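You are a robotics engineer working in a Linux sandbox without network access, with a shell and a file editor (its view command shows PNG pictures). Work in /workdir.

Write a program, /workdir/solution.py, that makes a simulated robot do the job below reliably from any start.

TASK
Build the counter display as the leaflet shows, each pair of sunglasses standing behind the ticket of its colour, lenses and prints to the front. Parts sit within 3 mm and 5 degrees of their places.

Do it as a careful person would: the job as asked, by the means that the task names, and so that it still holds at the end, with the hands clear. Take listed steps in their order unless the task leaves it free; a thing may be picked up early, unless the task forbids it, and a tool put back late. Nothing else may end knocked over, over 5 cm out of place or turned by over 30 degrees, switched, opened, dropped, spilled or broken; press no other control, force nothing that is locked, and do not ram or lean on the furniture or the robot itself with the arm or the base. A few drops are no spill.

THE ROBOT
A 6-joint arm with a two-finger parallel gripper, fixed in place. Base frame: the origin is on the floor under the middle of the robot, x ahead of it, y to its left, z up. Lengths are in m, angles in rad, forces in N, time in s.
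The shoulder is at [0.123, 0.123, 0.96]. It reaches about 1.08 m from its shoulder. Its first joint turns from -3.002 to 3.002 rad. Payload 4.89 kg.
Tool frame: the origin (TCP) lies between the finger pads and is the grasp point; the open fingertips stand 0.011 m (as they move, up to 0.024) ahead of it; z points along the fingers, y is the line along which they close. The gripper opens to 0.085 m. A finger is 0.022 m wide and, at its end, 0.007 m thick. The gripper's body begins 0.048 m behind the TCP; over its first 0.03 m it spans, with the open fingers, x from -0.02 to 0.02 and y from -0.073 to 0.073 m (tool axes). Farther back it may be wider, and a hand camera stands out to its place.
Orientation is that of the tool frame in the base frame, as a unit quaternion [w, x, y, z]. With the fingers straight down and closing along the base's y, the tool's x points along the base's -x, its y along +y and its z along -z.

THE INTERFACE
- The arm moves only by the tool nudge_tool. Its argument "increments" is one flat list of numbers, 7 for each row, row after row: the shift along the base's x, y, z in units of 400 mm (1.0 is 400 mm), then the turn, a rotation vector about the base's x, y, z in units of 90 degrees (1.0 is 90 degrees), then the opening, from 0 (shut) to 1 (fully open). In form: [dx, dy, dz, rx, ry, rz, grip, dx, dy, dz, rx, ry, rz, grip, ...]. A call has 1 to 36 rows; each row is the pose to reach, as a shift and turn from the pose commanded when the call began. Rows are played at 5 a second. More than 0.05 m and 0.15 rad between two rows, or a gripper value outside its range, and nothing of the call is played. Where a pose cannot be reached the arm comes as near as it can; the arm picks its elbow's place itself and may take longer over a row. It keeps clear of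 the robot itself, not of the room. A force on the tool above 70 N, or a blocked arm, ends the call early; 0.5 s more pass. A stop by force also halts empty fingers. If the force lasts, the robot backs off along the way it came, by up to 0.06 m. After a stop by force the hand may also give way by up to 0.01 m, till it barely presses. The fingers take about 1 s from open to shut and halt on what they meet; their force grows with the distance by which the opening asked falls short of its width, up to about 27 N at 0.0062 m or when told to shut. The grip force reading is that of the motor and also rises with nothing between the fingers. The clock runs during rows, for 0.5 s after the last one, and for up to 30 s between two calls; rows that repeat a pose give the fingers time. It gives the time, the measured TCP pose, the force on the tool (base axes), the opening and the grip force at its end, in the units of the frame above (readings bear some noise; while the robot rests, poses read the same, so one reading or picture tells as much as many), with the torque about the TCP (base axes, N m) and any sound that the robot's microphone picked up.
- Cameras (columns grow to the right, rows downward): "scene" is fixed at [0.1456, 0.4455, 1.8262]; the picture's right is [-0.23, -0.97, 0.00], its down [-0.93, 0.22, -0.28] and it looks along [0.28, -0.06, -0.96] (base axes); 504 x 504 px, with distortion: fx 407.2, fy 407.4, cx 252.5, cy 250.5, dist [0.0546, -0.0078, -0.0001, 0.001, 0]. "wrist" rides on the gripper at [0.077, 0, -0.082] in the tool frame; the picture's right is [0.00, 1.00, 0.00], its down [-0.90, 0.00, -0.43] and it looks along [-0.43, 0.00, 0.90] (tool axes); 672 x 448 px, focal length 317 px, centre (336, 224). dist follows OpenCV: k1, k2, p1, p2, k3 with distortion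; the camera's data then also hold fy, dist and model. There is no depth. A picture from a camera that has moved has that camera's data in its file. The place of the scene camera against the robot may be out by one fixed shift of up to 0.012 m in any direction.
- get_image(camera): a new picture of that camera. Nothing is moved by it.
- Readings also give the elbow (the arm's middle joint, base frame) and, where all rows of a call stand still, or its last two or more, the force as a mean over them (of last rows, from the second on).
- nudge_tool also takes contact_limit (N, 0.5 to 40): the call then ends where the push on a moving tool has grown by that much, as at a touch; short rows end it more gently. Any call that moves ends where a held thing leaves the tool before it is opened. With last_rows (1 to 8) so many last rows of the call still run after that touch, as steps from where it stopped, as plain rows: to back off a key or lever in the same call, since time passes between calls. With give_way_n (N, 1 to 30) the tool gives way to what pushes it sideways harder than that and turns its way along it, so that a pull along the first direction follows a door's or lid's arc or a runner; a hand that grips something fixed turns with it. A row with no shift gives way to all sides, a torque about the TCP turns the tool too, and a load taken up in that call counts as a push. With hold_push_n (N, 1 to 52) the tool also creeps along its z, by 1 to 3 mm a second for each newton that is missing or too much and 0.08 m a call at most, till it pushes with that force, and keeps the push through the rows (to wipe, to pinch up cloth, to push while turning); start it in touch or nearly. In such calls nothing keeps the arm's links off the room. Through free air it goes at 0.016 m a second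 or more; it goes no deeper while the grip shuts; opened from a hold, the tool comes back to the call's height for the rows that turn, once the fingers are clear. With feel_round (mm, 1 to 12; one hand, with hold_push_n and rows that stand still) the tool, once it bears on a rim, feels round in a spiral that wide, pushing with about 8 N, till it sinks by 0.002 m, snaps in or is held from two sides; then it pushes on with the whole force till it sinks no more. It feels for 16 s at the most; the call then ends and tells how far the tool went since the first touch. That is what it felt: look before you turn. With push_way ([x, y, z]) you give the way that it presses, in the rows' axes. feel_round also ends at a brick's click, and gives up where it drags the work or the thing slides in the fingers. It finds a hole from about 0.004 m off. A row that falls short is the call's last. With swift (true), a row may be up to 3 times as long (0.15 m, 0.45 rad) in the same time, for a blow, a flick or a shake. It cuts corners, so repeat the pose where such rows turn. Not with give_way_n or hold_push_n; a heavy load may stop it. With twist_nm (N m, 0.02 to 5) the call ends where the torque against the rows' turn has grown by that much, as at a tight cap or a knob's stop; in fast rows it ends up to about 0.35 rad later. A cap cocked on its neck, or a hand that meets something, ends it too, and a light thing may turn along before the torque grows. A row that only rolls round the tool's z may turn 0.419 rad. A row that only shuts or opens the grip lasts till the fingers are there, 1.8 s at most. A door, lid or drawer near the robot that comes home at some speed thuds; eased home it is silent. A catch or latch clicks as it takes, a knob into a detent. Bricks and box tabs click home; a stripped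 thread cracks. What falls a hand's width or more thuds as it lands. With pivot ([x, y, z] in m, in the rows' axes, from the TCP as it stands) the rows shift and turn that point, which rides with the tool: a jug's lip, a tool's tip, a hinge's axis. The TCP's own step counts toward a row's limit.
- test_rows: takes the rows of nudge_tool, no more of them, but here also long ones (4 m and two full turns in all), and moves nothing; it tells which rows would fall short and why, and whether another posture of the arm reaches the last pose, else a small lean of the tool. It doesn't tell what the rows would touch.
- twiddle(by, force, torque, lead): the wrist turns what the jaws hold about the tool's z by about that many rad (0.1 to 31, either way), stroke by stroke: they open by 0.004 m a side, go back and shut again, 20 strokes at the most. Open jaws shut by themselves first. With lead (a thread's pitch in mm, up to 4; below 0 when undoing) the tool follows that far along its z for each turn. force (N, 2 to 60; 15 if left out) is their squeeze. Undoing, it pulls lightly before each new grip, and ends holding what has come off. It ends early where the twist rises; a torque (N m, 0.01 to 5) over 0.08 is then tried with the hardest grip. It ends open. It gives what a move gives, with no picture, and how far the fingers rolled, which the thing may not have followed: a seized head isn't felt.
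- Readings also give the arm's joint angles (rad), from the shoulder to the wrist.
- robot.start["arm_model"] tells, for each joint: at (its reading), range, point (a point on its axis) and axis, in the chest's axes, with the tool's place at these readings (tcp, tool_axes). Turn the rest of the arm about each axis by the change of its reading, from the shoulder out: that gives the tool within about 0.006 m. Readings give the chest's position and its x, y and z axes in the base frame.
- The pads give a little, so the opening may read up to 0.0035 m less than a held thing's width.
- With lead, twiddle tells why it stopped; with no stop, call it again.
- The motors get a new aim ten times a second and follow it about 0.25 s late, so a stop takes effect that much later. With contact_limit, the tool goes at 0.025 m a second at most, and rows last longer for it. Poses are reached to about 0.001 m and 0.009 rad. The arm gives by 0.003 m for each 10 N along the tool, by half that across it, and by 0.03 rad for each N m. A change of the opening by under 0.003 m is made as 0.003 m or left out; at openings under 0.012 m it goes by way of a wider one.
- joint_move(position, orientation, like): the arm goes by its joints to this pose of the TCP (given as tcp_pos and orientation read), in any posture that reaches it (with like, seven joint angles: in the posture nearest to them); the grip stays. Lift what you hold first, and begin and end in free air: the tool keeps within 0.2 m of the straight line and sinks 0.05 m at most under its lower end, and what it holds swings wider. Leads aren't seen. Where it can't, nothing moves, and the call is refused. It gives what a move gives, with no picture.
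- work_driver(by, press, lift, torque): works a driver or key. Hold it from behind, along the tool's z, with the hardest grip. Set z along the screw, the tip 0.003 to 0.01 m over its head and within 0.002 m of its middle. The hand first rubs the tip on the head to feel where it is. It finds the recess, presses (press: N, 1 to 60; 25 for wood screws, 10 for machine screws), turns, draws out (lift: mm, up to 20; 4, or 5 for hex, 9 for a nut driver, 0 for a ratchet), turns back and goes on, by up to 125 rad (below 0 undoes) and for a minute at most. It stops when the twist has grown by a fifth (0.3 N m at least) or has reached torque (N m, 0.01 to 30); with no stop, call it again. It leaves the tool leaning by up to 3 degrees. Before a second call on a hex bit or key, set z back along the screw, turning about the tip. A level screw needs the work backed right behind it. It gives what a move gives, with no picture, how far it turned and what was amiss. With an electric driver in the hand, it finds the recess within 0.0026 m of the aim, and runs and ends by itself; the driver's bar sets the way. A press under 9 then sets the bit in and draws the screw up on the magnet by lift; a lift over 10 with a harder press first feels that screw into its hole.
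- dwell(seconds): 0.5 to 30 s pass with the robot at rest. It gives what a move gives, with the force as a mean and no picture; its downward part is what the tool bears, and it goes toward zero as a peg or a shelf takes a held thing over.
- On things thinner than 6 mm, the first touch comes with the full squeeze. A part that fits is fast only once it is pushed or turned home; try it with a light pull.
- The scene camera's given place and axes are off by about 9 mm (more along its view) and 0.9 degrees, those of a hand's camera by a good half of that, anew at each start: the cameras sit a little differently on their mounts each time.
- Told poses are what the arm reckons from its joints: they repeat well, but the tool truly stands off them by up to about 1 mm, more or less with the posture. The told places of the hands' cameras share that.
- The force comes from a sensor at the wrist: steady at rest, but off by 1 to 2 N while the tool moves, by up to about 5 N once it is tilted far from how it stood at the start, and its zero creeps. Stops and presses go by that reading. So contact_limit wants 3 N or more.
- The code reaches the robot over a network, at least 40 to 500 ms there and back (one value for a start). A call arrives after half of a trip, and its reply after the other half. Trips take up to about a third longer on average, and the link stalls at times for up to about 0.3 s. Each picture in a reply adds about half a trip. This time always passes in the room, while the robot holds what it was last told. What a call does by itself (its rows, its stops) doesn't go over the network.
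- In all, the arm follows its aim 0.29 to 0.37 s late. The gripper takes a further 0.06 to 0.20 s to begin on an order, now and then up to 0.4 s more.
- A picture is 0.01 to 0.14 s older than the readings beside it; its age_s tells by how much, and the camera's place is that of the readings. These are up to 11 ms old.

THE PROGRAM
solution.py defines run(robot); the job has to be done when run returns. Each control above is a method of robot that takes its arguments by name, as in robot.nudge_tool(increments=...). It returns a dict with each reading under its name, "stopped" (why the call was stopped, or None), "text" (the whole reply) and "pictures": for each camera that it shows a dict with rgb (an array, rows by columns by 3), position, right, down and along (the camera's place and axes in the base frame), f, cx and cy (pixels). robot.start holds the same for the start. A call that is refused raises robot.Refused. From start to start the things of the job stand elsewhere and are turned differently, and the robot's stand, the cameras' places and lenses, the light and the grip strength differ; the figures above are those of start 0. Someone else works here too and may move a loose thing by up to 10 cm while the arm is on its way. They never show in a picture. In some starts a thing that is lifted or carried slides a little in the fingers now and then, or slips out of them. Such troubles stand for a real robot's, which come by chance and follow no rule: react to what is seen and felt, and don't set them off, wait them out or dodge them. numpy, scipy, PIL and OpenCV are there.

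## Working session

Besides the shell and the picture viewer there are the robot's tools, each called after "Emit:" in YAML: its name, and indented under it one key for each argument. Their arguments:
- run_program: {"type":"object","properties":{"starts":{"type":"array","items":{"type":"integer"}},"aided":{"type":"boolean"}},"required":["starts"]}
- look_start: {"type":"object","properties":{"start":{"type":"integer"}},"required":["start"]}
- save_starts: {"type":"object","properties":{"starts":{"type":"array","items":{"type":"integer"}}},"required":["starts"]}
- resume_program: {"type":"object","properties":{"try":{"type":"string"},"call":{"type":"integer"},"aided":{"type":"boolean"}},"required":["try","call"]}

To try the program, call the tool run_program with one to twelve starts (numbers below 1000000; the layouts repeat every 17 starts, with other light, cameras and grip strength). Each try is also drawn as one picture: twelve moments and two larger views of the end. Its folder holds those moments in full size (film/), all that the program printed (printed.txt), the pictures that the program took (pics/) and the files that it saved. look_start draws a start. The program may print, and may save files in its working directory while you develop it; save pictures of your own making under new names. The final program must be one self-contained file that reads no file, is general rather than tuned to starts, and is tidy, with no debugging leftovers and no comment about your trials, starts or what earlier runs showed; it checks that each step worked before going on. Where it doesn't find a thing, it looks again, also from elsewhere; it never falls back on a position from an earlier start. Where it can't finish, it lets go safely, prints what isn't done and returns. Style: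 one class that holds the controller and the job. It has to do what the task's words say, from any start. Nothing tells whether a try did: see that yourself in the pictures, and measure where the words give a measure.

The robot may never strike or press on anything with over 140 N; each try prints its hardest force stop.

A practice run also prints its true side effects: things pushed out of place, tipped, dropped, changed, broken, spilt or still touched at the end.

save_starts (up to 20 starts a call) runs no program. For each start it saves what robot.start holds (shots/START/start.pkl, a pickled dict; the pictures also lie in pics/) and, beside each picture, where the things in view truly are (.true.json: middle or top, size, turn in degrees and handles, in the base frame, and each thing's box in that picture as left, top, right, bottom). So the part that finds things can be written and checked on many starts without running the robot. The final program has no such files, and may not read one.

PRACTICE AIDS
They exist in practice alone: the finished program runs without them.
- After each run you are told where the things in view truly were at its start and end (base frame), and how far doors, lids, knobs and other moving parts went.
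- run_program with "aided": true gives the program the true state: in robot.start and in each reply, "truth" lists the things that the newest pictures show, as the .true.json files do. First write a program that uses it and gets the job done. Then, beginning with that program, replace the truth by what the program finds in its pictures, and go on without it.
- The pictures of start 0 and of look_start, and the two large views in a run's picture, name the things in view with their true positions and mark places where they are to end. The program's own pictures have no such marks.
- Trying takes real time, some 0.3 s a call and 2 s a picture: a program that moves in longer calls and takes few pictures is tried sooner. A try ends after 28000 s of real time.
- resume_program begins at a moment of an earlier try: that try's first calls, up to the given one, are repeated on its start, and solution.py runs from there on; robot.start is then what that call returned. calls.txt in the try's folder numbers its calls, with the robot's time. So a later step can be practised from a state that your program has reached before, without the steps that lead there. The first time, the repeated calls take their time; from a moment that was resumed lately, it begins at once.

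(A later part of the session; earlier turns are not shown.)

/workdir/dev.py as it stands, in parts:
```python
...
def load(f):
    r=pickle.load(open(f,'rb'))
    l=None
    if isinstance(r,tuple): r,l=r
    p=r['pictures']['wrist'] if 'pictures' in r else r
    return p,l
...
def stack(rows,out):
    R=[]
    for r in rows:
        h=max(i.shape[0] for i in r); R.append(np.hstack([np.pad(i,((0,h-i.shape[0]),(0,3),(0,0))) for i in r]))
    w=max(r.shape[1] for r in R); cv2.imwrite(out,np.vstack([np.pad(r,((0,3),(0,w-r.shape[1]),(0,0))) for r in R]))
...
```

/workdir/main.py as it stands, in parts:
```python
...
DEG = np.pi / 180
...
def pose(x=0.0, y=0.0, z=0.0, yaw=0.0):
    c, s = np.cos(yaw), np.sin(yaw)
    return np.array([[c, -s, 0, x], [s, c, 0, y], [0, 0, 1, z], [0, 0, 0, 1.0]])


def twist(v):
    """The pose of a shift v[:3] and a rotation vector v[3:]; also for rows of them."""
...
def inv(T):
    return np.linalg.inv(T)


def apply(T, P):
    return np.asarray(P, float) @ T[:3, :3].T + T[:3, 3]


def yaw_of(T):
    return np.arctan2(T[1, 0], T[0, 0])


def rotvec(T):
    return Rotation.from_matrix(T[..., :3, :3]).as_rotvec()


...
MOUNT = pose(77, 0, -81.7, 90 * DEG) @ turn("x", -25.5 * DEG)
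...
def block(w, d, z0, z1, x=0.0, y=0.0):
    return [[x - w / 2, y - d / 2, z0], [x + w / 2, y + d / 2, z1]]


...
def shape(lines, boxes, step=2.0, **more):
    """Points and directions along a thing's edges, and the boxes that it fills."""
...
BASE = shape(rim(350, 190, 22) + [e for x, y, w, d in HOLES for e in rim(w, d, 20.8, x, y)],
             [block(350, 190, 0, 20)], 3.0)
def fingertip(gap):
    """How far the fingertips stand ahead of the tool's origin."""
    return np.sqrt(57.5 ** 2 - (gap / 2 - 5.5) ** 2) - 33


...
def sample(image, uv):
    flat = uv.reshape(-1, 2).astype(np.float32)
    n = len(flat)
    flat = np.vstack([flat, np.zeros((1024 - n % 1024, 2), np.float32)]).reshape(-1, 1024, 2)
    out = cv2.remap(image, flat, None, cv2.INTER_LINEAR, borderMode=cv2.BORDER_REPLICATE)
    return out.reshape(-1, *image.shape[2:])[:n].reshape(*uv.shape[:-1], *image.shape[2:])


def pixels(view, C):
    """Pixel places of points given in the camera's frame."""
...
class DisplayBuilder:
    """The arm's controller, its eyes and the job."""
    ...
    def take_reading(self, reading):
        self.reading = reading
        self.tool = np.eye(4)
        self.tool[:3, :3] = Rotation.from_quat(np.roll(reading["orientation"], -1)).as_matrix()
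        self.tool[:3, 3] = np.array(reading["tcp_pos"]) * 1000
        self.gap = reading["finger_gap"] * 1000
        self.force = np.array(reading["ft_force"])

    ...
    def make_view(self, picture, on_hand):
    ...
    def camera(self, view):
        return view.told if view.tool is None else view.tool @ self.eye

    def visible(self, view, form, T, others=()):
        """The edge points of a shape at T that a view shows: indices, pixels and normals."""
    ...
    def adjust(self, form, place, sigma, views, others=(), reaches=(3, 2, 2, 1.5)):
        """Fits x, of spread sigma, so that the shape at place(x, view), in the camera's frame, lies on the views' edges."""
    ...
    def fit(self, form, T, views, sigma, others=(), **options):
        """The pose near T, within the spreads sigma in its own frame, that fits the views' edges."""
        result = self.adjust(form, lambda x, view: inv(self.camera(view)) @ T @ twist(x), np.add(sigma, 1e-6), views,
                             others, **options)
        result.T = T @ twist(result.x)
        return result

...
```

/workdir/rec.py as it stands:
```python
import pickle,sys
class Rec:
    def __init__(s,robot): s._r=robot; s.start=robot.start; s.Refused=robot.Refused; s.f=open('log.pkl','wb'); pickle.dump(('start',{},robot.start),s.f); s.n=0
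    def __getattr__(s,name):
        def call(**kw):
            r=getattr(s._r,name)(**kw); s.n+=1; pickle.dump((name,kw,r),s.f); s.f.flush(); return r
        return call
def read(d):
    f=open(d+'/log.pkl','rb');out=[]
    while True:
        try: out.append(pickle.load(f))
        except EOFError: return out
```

Emit:
run_program:
  starts: [0,1,2,3,4,11]

```text
start 0: the program ran to its end; ended at 49 s after 29 calls; force stops 0; side effects: none; picture: runs/005_start0/film.png
truly, at the start (base frame, m): display base middle [0.502, 0.636, 0.751], turned -45.0 degrees; short post middle [0.904, 0.445, 0.763], turned 64.0 degrees; display cradle middle [0.144, 0.652, 0.751], turned 128.0 degrees; blue ticket middle [0.368, 0.41, 0.757], turned -52.0 degrees; blue sunglasses middle [0.699, 0.359, 0.764], turned -47.0 degrees; short post middle [0.495, 0.35, 0.763], turned 111.0 degrees; display cradle middle [0.191, 0.722, 0.751], turned -44.0 degrees; yellow ticket middle [0.331, 0.457, 0.757], turned -52.0 degrees; yellow sunglasses middle [0.725, 0.448, 0.764], turned -24.0 degrees; tall post middle [0.77, 0.206, 0.794], turned -39.0 degrees; display cradle middle [0.264, 0.787, 0.751], turned -45.0 degrees; pink ticket middle [0.294, 0.504, 0.757], turned -52.0 degrees; pink sunglasses middle [0.594, 0.216, 0.764], turned 106.0 degrees; tall post middle [0.802, 0.245, 0.794], turned -39.0 degrees; display cradle middle [0.376, 0.881, 0.751], turned 63.0 degrees; green ticket middle [0.405, 0.363, 0.757], turned -52.0 degrees
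truly, at the end (base frame, m): display base middle [0.502, 0.636, 0.751], turned -45.0 degrees; short post middle [0.904, 0.445, 0.763], turned 64.0 degrees; display cradle middle [0.144, 0.652, 0.751], turned 128.0 degrees; blue ticket middle [0.368, 0.41, 0.757], turned -52.0 degrees; blue sunglasses middle [0.699, 0.359, 0.764], turned -47.0 degrees; display cradle middle [0.191, 0.722, 0.751], turned -44.0 degrees; yellow ticket middle [0.331, 0.457, 0.757], turned -52.0 degrees; yellow sunglasses middle [0.725, 0.448, 0.764], turned -24.0 degrees; tall post middle [0.77, 0.206, 0.794], turned -39.0 degrees; display cradle middle [0.264, 0.787, 0.751], turned -45.0 degrees; pink ticket middle [0.294, 0.504, 0.757], turned -52.0 degrees; pink sunglasses middle [0.594, 0.216, 0.764], turned 106.0 degrees; tall post middle [0.802, 0.245, 0.794], turned -39.0 degrees; display cradle middle [0.376, 0.881, 0.751], turned 63.0 degrees; green sunglasses middle [0.676, 0.305, 0.764], turned -37.0 degrees; grooved upright middle [0.834, 0.283, 0.829], turned -39.0 degrees
[512. 632. 740.] 133.58101737907194 0.8822282
calib 0.78 504 [np.float64(0.4), np.float64(0.57)]
calib 0.79 458 [np.float64(0.56)]
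calib 0.91 438 [np.float64(0.62)]
calib 0.91 384 [np.float64(0.67)]
calib 0.86 429 [np.float64(0.63)]
calib 0.77 490 [np.float64(0.57)]
calib 0.77 274 [np.float64(0.64)]
calibrated 0.800273130761352 [ 3.34739637  5.27619013 10.97344439] [502.550436   635.96022595 739.93982715] -45.773467890117836

start 1: the program ran to its end; ended at 64 s after 31 calls; force stops 0; side effects: none; picture: runs/005_start1/film.png
truly, at the start (base frame, m): display base middle [0.66, 0.542, 0.751], turned -48.0 degrees; short post middle [0.916, 0.01, 0.763], turned -103.0 degrees; display cradle middle [0.293, 0.584, 0.751], turned 142.0 degrees; blue ticket middle [0.557, 0.323, 0.757], turned -38.0 degrees; blue sunglasses middle [0.861, 0.281, 0.764], turned -44.0 degrees; short post middle [0.83, 0.162, 0.763], turned -104.0 degrees; display cradle middle [0.348, 0.692, 0.751], turned -41.0 degrees; yellow ticket middle [0.51, 0.36, 0.757], turned -38.0 degrees; yellow sunglasses middle [0.944, 0.339, 0.764], turned -15.0 degrees; tall post middle [0.897, 0.12, 0.794], turned -42.0 degrees; display cradle middle [0.462, 0.748, 0.751], turned -55.0 degrees; pink ticket middle [0.463, 0.397, 0.757], turned -38.0 degrees; pink sunglasses middle [0.677, 0.16, 0.764], turned -47.0 degrees; tall post middle [0.93, 0.158, 0.794], turned -42.0 degrees; display cradle middle [0.477, 0.929, 0.751], turned -32.0 degrees; green ticket middle [0.604, 0.286, 0.757], turned -38.0 degrees
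truly, at the end (base frame, m): display base middle [0.66, 0.542, 0.751], turned -48.0 degrees; short post middle [0.916, 0.01, 0.763], turned -103.0 degrees; display cradle middle [0.293, 0.584, 0.751], turned 142.0 degrees; blue ticket middle [0.557, 0.323, 0.757], turned -38.0 degrees; blue sunglasses middle [0.861, 0.281, 0.764], turned -44.0 degrees; short post middle [0.83, 0.162, 0.763], turned -104.0 degrees; display cradle middle [0.348, 0.692, 0.751], turned -41.0 degrees; yellow sunglasses middle [0.944, 0.339, 0.764], turned -15.0 degrees; tall post middle [0.897, 0.12, 0.794], turned -42.0 degrees; display cradle middle [0.462, 0.748, 0.751], turned -55.0 degrees; pink sunglasses middle [0.677, 0.16, 0.764], turned -47.0 degrees; tall post middle [0.93, 0.158, 0.794], turned -42.0 degrees; display cradle middle [0.477, 0.929, 0.751], turned -32.0 degrees; green ticket middle [0.604, 0.286, 0.757], turned -38.0 degrees; green sunglasses middle [0.762, 0.25, 0.764], turned -16.0 degrees; grooved upright middle [0.963, 0.195, 0.829], turned -42.0 degrees
[640. 512. 740.] 130.96178174418816 0.87257355
calib 0.82 465 [np.float64(0.4), np.float64(0.6)]
calib 0.87 429 [np.float64(0.6)]
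calib 0.89 438 [np.float64(0.63)]
calib 0.95 372 [np.float64(0.68)]
calib 0.91 429 [np.float64(0.67)]
calib 0.84 480 [np.float64(0.59)]
calib 0.81 272 [np.float64(0.66)]
calibrated 0.8682877406281662 [-2.35633192  3.20471179 14.05280069] [660.46517618 540.71788411 739.35170296] -48.038433226329836

start 2: the program ran to its end; ended at 61 s after 31 calls; force stops 0; side effects: none; picture: runs/005_start2/film.png
truly, at the start (base frame, m): display base middle [0.573, 0.646, 0.751], turned -40.0 degrees; short post middle [0.87, 0.245, 0.763], turned -169.0 degrees; display cradle middle [0.149, 0.735, 0.751], turned -44.0 degrees; blue ticket middle [0.396, 0.455, 0.757], turned -38.0 degrees; blue sunglasses middle [0.737, 0.419, 0.764], turned -48.0 degrees; short post middle [0.823, 0.164, 0.763], turned -64.0 degrees; display cradle middle [0.26, 0.738, 0.751], turned -38.0 degrees; yellow ticket middle [0.348, 0.491, 0.757], turned -38.0 degrees; yellow sunglasses middle [0.824, 0.503, 0.764], turned -51.0 degrees; tall post middle [0.768, 0.272, 0.794], turned -44.0 degrees; display cradle middle [0.33, 0.826, 0.751], turned -63.0 degrees; pink ticket middle [0.301, 0.528, 0.757], turned -38.0 degrees; pink sunglasses middle [0.577, 0.272, 0.764], turned -75.0 degrees; tall post middle [0.803, 0.308, 0.794], turned -44.0 degrees; display cradle middle [0.428, 0.945, 0.751], turned 35.0 degrees; green ticket middle [0.443, 0.418, 0.757], turned -38.0 degrees
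truly, at the end (base frame, m): display base middle [0.573, 0.646, 0.751], turned -40.0 degrees; short post middle [0.87, 0.245, 0.763], turned -169.0 degrees; display cradle middle [0.149, 0.735, 0.751], turned -44.0 degrees; blue ticket middle [0.396, 0.455, 0.757], turned -38.0 degrees; blue sunglasses middle [0.737, 0.419, 0.764], turned -48.0 degrees; short post middle [0.823, 0.164, 0.763], turned -64.0 degrees; display cradle middle [0.26, 0.738, 0.751], turned -38.0 degrees; yellow ticket middle [0.348, 0.491, 0.757], turned -38.0 degrees; yellow sunglasses middle [0.824, 0.503, 0.764], turned -51.0 degrees; tall post middle [0.768, 0.272, 0.794], turned -44.0 degrees; display cradle middle [0.33, 0.826, 0.751], turned -63.0 degrees; pink sunglasses middle [0.577, 0.272, 0.764], turned -75.0 degrees; tall post middle [0.803, 0.308, 0.794], turned -44.0 degrees; display cradle middle [0.428, 0.945, 0.751], turned 35.0 degrees; green ticket middle [0.443, 0.418, 0.757], turned -38.0 degrees; green sunglasses middle [0.68, 0.351, 0.764], turned -50.0 degrees
[556. 652. 740.] 138.81948864883947 0.8608485
calib 0.81 440 [np.float64(0.41), np.float64(0.62)]
calib 0.9 401 [np.float64(0.62)]
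calib 0.95 434 [np.float64(0.67)]
calib 0.94 393 [np.float64(0.69)]
calib 0.94 436 [np.float64(0.7)]
calib 0.87 491 [np.float64(0.64)]
calib 0.81 274 [np.float64(0.68)]
calibrated 0.8959683225341972 [-6.00857289  1.9698762  -2.5123752 ] [571.2926953 645.648359  739.3766679] -39.63513026460658

start 3: the program ran to its end; ended at 56 s after 31 calls; force stops 0; side effects: none; picture: runs/005_start3/film.png
truly, at the start (base frame, m): display base middle [0.568, 0.59, 0.751], turned -46.0 degrees; short post middle [0.546, 0.404, 0.763], turned -129.0 degrees; display cradle middle [0.217, 0.665, 0.751], turned -38.0 degrees; blue ticket middle [0.41, 0.414, 0.757], turned -44.0 degrees; blue sunglasses middle [0.769, 0.342, 0.764], turned -50.0 degrees; short post middle [0.962, 0.45, 0.763], turned 154.0 degrees; display cradle middle [0.282, 0.722, 0.751], turned -50.0 degrees; yellow ticket middle [0.367, 0.455, 0.757], turned -44.0 degrees; yellow sunglasses middle [0.816, 0.422, 0.764], turned -48.0 degrees; tall post middle [0.784, 0.189, 0.794], turned -44.0 degrees; display cradle middle [0.341, 0.785, 0.751], turned -43.0 degrees; pink ticket middle [0.323, 0.497, 0.757], turned -44.0 degrees; pink sunglasses middle [0.627, 0.241, 0.764], turned -8.0 degrees; tall post middle [0.819, 0.225, 0.794], turned -44.0 degrees; display cradle middle [0.455, 0.868, 0.751], turned -147.0 degrees; green ticket middle [0.454, 0.373, 0.757], turned -44.0 degrees
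truly, at the end (base frame, m): display base middle [0.568, 0.59, 0.751], turned -46.0 degrees; display cradle middle [0.217, 0.665, 0.751], turned -38.0 degrees; blue sunglasses middle [0.769, 0.342, 0.764], turned -50.0 degrees; short post middle [0.962, 0.45, 0.763], turned 154.0 degrees; display cradle middle [0.282, 0.722, 0.751], turned -50.0 degrees; yellow ticket middle [0.367, 0.455, 0.757], turned -44.0 degrees; yellow sunglasses middle [0.816, 0.422, 0.764], turned -48.0 degrees; tall post middle [0.784, 0.189, 0.794], turned -44.0 degrees; display cradle middle [0.341, 0.785, 0.751], turned -43.0 degrees; pink ticket middle [0.323, 0.497, 0.757], turned -44.0 degrees; pink sunglasses middle [0.627, 0.241, 0.764], turned -8.0 degrees; tall post middle [0.819, 0.225, 0.794], turned -44.0 degrees; display cradle middle [0.455, 0.868, 0.751], turned -147.0 degrees; green sunglasses middle [0.671, 0.32, 0.764], turned -44.0 degrees; grooved upright middle [0.853, 0.262, 0.829], turned -44.0 degrees; grooved upright middle [0.888, 0.298, 0.829], turned -44.0 degrees
[572. 576. 740.] 136.2002530139557 0.73788214
calib 0.8 504 [np.float64(0.59), np.float64(0.41)]
calib 0.85 445 [np.float64(0.6)]
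calib 0.94 436 [np.float64(0.67)]
calib 0.94 383 [np.float64(0.73)]
calib 0.92 431 [np.float64(0.69)]
calib 0.8 474 [np.float64(0.61)]
calib 0.82 266 [np.float64(0.7)]
calibrated 0.8650412087912088 [4.06193125 2.11239695 3.95623615] [567.71057548 588.52937392 739.54836456] -45.305171110983956

start 4: the program ran to its end; ended at 58 s after 31 calls; force stops 0; side effects: none; picture: runs/005_start4/film.png
truly, at the start (base frame, m): display base middle [0.668, 0.539, 0.751], turned -47.0 degrees; short post middle [0.664, 0.276, 0.763], turned -137.0 degrees; display cradle middle [0.259, 0.683, 0.751], turned 141.0 degrees; blue ticket middle [0.508, 0.391, 0.757], turned -38.0 degrees; blue sunglasses middle [0.835, 0.301, 0.764], turned -45.0 degrees; short post middle [0.898, 0.465, 0.763], turned -3.0 degrees; display cradle middle [0.358, 0.555, 0.751], turned 60.0 degrees; yellow ticket middle [0.46, 0.428, 0.757], turned -38.0 degrees; yellow sunglasses middle [0.868, 0.343, 0.764], turned -47.0 degrees; tall post middle [0.926, 0.153, 0.794], turned -30.0 degrees; display cradle middle [0.392, 0.712, 0.751], turned -44.0 degrees; pink ticket middle [0.413, 0.465, 0.757], turned -38.0 degrees; pink sunglasses middle [0.633, 0.232, 0.764], turned -42.0 degrees; tall post middle [0.951, 0.196, 0.794], turned -30.0 degrees; display cradle middle [0.471, 0.816, 0.751], turned 30.0 degrees; green ticket middle [0.555, 0.353, 0.757], turned -38.0 degrees
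truly, at the end (base frame, m): display base middle [0.668, 0.539, 0.751], turned -47.0 degrees; short post middle [0.664, 0.276, 0.763], turned -137.0 degrees; display cradle middle [0.259, 0.683, 0.751], turned 141.0 degrees; blue sunglasses middle [0.835, 0.301, 0.764], turned -45.0 degrees; short post middle [0.898, 0.465, 0.763], turned -3.0 degrees; display cradle middle [0.358, 0.555, 0.751], turned 60.0 degrees; yellow sunglasses middle [0.868, 0.343, 0.764], turned -47.0 degrees; tall post middle [0.926, 0.153, 0.794], turned -30.0 degrees; display cradle middle [0.392, 0.712, 0.751], turned -44.0 degrees; pink ticket middle [0.413, 0.465, 0.757], turned -38.0 degrees; pink sunglasses middle [0.633, 0.232, 0.764], turned -42.0 degrees; tall post middle [0.951, 0.196, 0.794], turned -30.0 degrees; display cradle middle [0.471, 0.816, 0.751], turned 30.0 degrees; green ticket middle [0.555, 0.353, 0.757], turned -38.0 degrees; green sunglasses middle [0.775, 0.227, 0.764], turned -79.0 degrees; grooved upright middle [0.976, 0.239, 0.829], turned -30.0 degrees
[672. 520. 740.] 130.96178174418816 0.9108961
calib 0.78 493 [np.float64(0.41), np.float64(0.6)]
calib 0.84 428 [np.float64(0.61)]
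calib 0.94 436 [np.float64(0.67)]
calib 0.94 393 [np.float64(0.7)]
calib 0.94 433 [np.float64(0.67)]
calib 0.82 476 [np.float64(0.62)]
calib 0.79 269 [np.float64(0.65)]
calibrated 0.8386316516931582 [-3.96626132 -1.28457245 -6.51259525] [666.47364201 538.51677743 739.52769445] -46.92684127031099

start 11: the program ran to its end; ended at 60 s after 31 calls; force stops 0; side effects: none; picture: runs/005_start11/film.png
truly, at the start (base frame, m): display base middle [0.532, 0.659, 0.751], turned 140.0 degrees; short post middle [0.84, 0.194, 0.763], turned -2.0 degrees; display cradle middle [0.223, 0.644, 0.751], turned -58.0 degrees; blue ticket middle [0.39, 0.454, 0.757], turned -47.0 degrees; blue sunglasses middle [0.738, 0.392, 0.764], turned -48.0 degrees; short post middle [0.883, 0.528, 0.763], turned 107.0 degrees; display cradle middle [0.238, 0.761, 0.751], turned -45.0 degrees; yellow ticket middle [0.349, 0.498, 0.757], turned -47.0 degrees; yellow sunglasses middle [0.766, 0.469, 0.764], turned 120.0 degrees; tall post middle [0.765, 0.237, 0.794], turned -43.0 degrees; display cradle middle [0.299, 0.823, 0.751], turned -45.0 degrees; pink ticket middle [0.308, 0.542, 0.757], turned -47.0 degrees; pink sunglasses middle [0.58, 0.32, 0.764], turned 127.0 degrees; tall post middle [0.8, 0.273, 0.794], turned -43.0 degrees; display cradle middle [0.389, 0.918, 0.751], turned 117.0 degrees; green ticket middle [0.431, 0.411, 0.757], turned -47.0 degrees
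truly, at the end (base frame, m): display base middle [0.532, 0.659, 0.751], turned 140.0 degrees; short post middle [0.84, 0.194, 0.763], turned -2.0 degrees; display cradle middle [0.223, 0.644, 0.751], turned -58.0 degrees; blue ticket middle [0.39, 0.454, 0.757], turned -47.0 degrees; blue sunglasses middle [0.738, 0.392, 0.764], turned -48.0 degrees; short post middle [0.883, 0.528, 0.763], turned 107.0 degrees; display cradle middle [0.238, 0.761, 0.751], turned -45.0 degrees; yellow ticket middle [0.349, 0.498, 0.757], turned -47.0 degrees; yellow sunglasses middle [0.766, 0.469, 0.764], turned 120.0 degrees; tall post middle [0.765, 0.237, 0.794], turned -43.0 degrees; display cradle middle [0.299, 0.823, 0.751], turned -45.0 degrees; pink ticket middle [0.308, 0.542, 0.757], turned -47.0 degrees; pink sunglasses middle [0.58, 0.32, 0.764], turned 127.0 degrees; tall post middle [0.8, 0.273, 0.794], turned -43.0 degrees; display cradle middle [0.389, 0.918, 0.751], turned 117.0 degrees; green ticket middle [0.431, 0.411, 0.757], turned -47.0 degrees
[528. 660. 740.] 138.81948864883947 0.8429288
calib 0.79 504 [np.float64(0.6), np.float64(0.43)]
calib 0.84 429 [np.float64(0.61)]
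calib 0.88 440 [np.float64(0.67)]
calib 0.89 388 [np.float64(0.72)]
calib 0.91 428 [np.float64(0.7)]
calib 0.81 470 [np.float64(0.62)]
calib 0.81 269 [np.float64(0.69)]
calibrated 0.8362573099415205 [ 5.82758937 -0.27797647 -0.54044522] [530.98743961 659.07424714 740.04961681] 140.16217462263762
```

```bash
cd /workdir; cat > off.py <<'E'
import pickle,json,time,glob,numpy as np,cv2
from main import *
import rec
np.set_printoptions(suppress=True,precision=2,linewidth=200)
class R: pass
def open_run(d):
    L=rec.read(d);r=R();r.start=L[0][2];c=DisplayBuilder(r);V=[]
    for n,(name,kw,res) in enumerate(L[1:],1):
        if name=='get_image':
            cam=kw['camera'];v=c.make_view(res['pictures'][cam],cam=='wrist');v.n=n;V.append(v)
        elif 'tcp_pos' in res: c.take_reading(res)
    return c,V,L
def draw(c,v,items,s=3,pad=25,others=()):
    im=cv2.resize(np.clip(v.rgb[...,::-1]*min(2,200/np.percentile(v.rgb,97)),0,255).astype(np.uint8),None,fx=s,fy=s,interpolation=cv2.INTER_CUBIC);U=[np.zeros((0,2))]
    for m,T in items:
        uv=c.visible(v,m,T,others)[1] if hasattr(m,'P') else pixels(v,apply(inv(c.camera(v))@T,m))
        U.append(uv)
        for p in uv: cv2.circle(im,tuple(np.clip(np.round(((p+.5)*s-.5)*16),-99999,99999).astype(int)),int(5*s),(0,0,255),-1,cv2.LINE_AA,4)
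    U=np.vstack(U)
    if len(U) and pad is not None:
        a=(np.maximum(U.min(0)-pad,0)*s).astype(int);b=((U.max(0)+pad)*s).astype(int);im=im[a[1]:b[1],a[0]:b[0]]
    return np.ascontiguousarray(im[::-1,::-1])
from dev import stack
E
cat > m6.py <<'E'
from off import *
rows=[]
for s in(0,1,2,3,4,11):
    d=f'runs/005_start{s}';c,V,L=open_run(d);eye,B,c.heading=pickle.load(open(d+'/cal.pkl','rb'))
    d0=np.array([v.tool[:3,3]-v.tcp[:3,3] for v in V]);print(s,'cam-tcp',d0.mean(0),d0.std(0),'rot',np.array([rotvec(v.tool@inv(v.tcp)) for v in V]).mean(0)/DEG)
    V=V[:7]+V[9:11]
    for variant in(0,1):
        c.eye=eye
        if variant:
            for v in V: v.tool[:3,3]=v.tcp[:3,3]
        place=lambda x,view: inv(view.tool@c.eye@twist(x[4:]))@B@pose(*x[:4])
        r=c.adjust(BASE,place,(5,5,5,.02,5,5,5,.01,.01,.01),V,reaches=(4,3,2,2,1.5,1.5));c.eye=c.eye@twist(r.x[4:]);T=B@pose(*r.x[:4])
        X=np.array([c.fit(BASE,T,[v],(3,3,3,0,0,.02)).x for v in V])
        # fingertip corners: dark silhouette
        v=V[0];g=np.median([w.rgb.mean(2) for w in V],0)
        out=[]
        for sg in(-1,1):
            h=v.gap/2;t=fingertip(v.gap)
            F=shape([((11,sg*(h+1),t),(11,sg*(h+6),t)),((-11,sg*h,t-33),(-11,sg*h,t-4)),((-8,sg*h,t),(8,sg*h,t))],[block(1,1,500,501)],1.0)
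            out.append(F)
        print('  var',variant,T[:3,3],round(yaw_of(T)/DEG,2),'eye',c.eye[:3,3],rotvec(inv(MOUNT)@c.eye)/DEG,'sd',X[:,:3].std(0),(X[:,5].std()/DEG).round(2))
        if variant==0:
            row=[]
            for sg in(-1,1):
                X,Z=np.meshgrid(np.arange(-16,16,.125),np.arange(-14,16,.125));P=np.stack([X,np.full_like(X,sg*v.gap/2),Z],-1)
                im=sample(V[0].rgb[...,::-1].copy(),pixels(v,apply(inv(c.eye),P)));im=(255*(im/255)**.5).astype(np.uint8)
                im[::4,[40,216]]=(0,0,255);im[200,::4]=(0,0,255);row.append(im)
            rows.append(row)
stack([[r[0] for r in rows],[r[1] for r in rows]],'v/a.png')
E
python3 m6.py
```

```text
0 cam-tcp [ 0.83 -0.18 -0.14] [0.19 0.18 0.17] rot [ 0.08 -0.06 -0.09]
  var 0 [502.55 635.95 740.12] -45.5 eye [ 67.67   3.45 -74.21] [-0.4  -0.36 -0.21] sd [0.15 0.4  0.66] 0.02
  var 1 [501.73 636.26 739.87] -45.44 eye [ 67.47   3.37 -73.95] [-0.38 -0.36 -0.26] sd [0.21 0.41 0.68] 0.02
1 cam-tcp [-0.08 -0.73 -0.22] [0.15 0.2  0.19] rot [ 0.02 -0.02  0.05]
  var 0 [660.48 540.73 739.41] -47.97 eye [ 68.11  -2.44 -70.44] [0.29 0.41 0.31] sd [0.17 0.39 0.72] 0.03
  var 1 [660.49 541.29 739.11] -48.02 eye [ 67.92  -2.29 -69.91] [0.28 0.41 0.36] sd [0.19 0.41 0.74] 0.03
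2 cam-tcp [-0.72 -0.43 -0.08] [0.13 0.17 0.19] rot [-0.01  0.04  0.07]
  var 0 [571.3  645.66 739.34] -39.71 eye [ 76.32  -6.23 -84.71] [ 0.58 -0.45 -0.13] sd [0.13 0.37 0.66] 0.03
  var 1 [571.84 646.1  739.32] -39.73 eye [ 76.14  -6.39 -84.68] [ 0.58 -0.42 -0.11] sd [0.17 0.42 0.62] 0.03
3 cam-tcp [ 0.27 -0.56 -0.12] [0.17 0.12 0.16] rot [ 0.03 -0.04  0.02]
  var 0 [567.75 588.55 739.47] -45.54 eye [ 73.56   3.82 -78.92] [-0.28  0.11 -0.23] sd [0.17 0.32 0.64] 0.04
  var 1 [567.69 588.94 739.35] -45.6 eye [ 73.88   3.48 -78.52] [-0.31  0.14 -0.17] sd [0.25 0.36 0.76] 0.04
4 cam-tcp [-0.15 -0.58 -0.11] [0.2  0.15 0.13] rot [-0.05  0.02  0.01]
  var 0 [666.46 538.47 739.59] -46.96 eye [ 80.99  -3.77 -87.13] [ 0.36 -0.15 -0.42] sd [0.18 0.38 0.76] 0.04
  var 1 [666.7  539.15 739.98] -46.95 eye [ 80.86  -4.21 -87.48] [ 0.39 -0.09 -0.44] sd [0.12 0.2  0.51] 0.07
11 cam-tcp [-0.55  0.17 -0.16] [0.16 0.2  0.26] rot [-0.03 -0.03  0.13]
  var 0 [530.96 659.04 740.05] 139.97 eye [ 77.43   6.01 -82.13] [ 0.12 -0.22 -0.8 ] sd [0.33 0.24 0.99] 0.04
  var 1 [531.56 658.99 739.24] 139.79 eye [ 77.49   5.32 -81.1 ] [ 0.07 -0.12 -0.61] sd [0.18 0.38 0.92] 0.03
```

View /workdir/v/a.png

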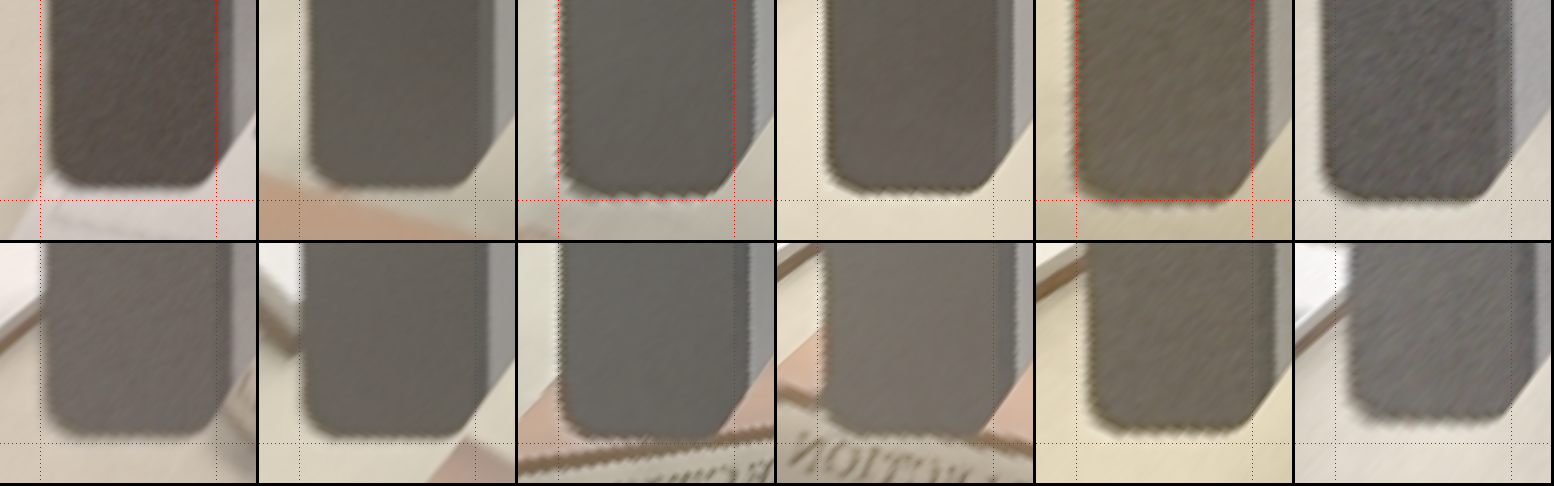

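```bash
cd /workdir; cat > m7.py <<'E'
from off import *
A=[];E={}
for s in(0,1,2,3,4,11):
    d=f'runs/005_start{s}';c,V,L=open_run(d);eye,B,c.heading=pickle.load(open(d+'/cal.pkl','rb'));c.eye=eye
    V=V[:7]+V[9:11]
    F=pose(*B[:3,3],c.heading-np.pi/2)
    X=[]
    for v in V:
        r=c.fit(BASE,B,[v],(3,3,3,.01,.01,.02));X.append(np.r_[apply(inv(F),r.T[:3,3]),rotvec(inv(F)@r.T@inv(B)@F)/DEG])
    A.append(X)
    if s==3:
        v=V[0];im=[draw(c,V[k],[(BASE,B)],2) for k in(0,3)]
        g=np.median([w.rgb for w in V],0)[::-1,::-1,::-1];g=(255*(g/255)**.5).astype(np.uint8)
        f=cv2.resize(g[:175,40:220],None,fx=3,fy=3,interpolation=cv2.INTER_CUBIC)
A=np.array(A);print(A.mean(0));print(A.std(0))
stack([[im[0],f]],'v/a.png')
E
python3 m7.py
```

```text
[[-0.06  0.21  0.36 -0.01 -0.02 -0.02]
 [-0.   -0.04  0.11  0.13  0.04  0.04]
 [ 0.03 -0.19  0.38 -0.09 -0.13 -0.08]
 [-0.16  0.27 -0.22 -0.12 -0.09 -0.04]
 [ 0.06  0.01 -0.02 -0.02  0.03  0.04]
 [ 0.16 -0.06  0.04 -0.06  0.07 -0.02]
 [-0.13 -0.   -0.01  0.01  0.   -0.01]
 [ 0.1  -0.22  1.05  0.06  0.03  0.02]
 [ 0.05 -0.33  0.37 -0.04  0.    0.01]]
[[0.13 0.1  0.17 0.07 0.06 0.01]
 [0.17 0.18 0.16 0.07 0.12 0.03]
 [0.09 0.07 0.27 0.18 0.07 0.04]
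 [0.26 0.2  0.24 0.07 0.13 0.04]
 [0.26 0.12 0.17 0.06 0.06 0.02]
 [0.12 0.15 0.1  0.1  0.09 0.04]
 [0.17 0.05 0.14 0.11 0.08 0.02]
 [0.53 0.79 0.56 0.16 0.14 0.09]
 [0.53 0.45 1.44 0.11 0.27 0.17]]
```

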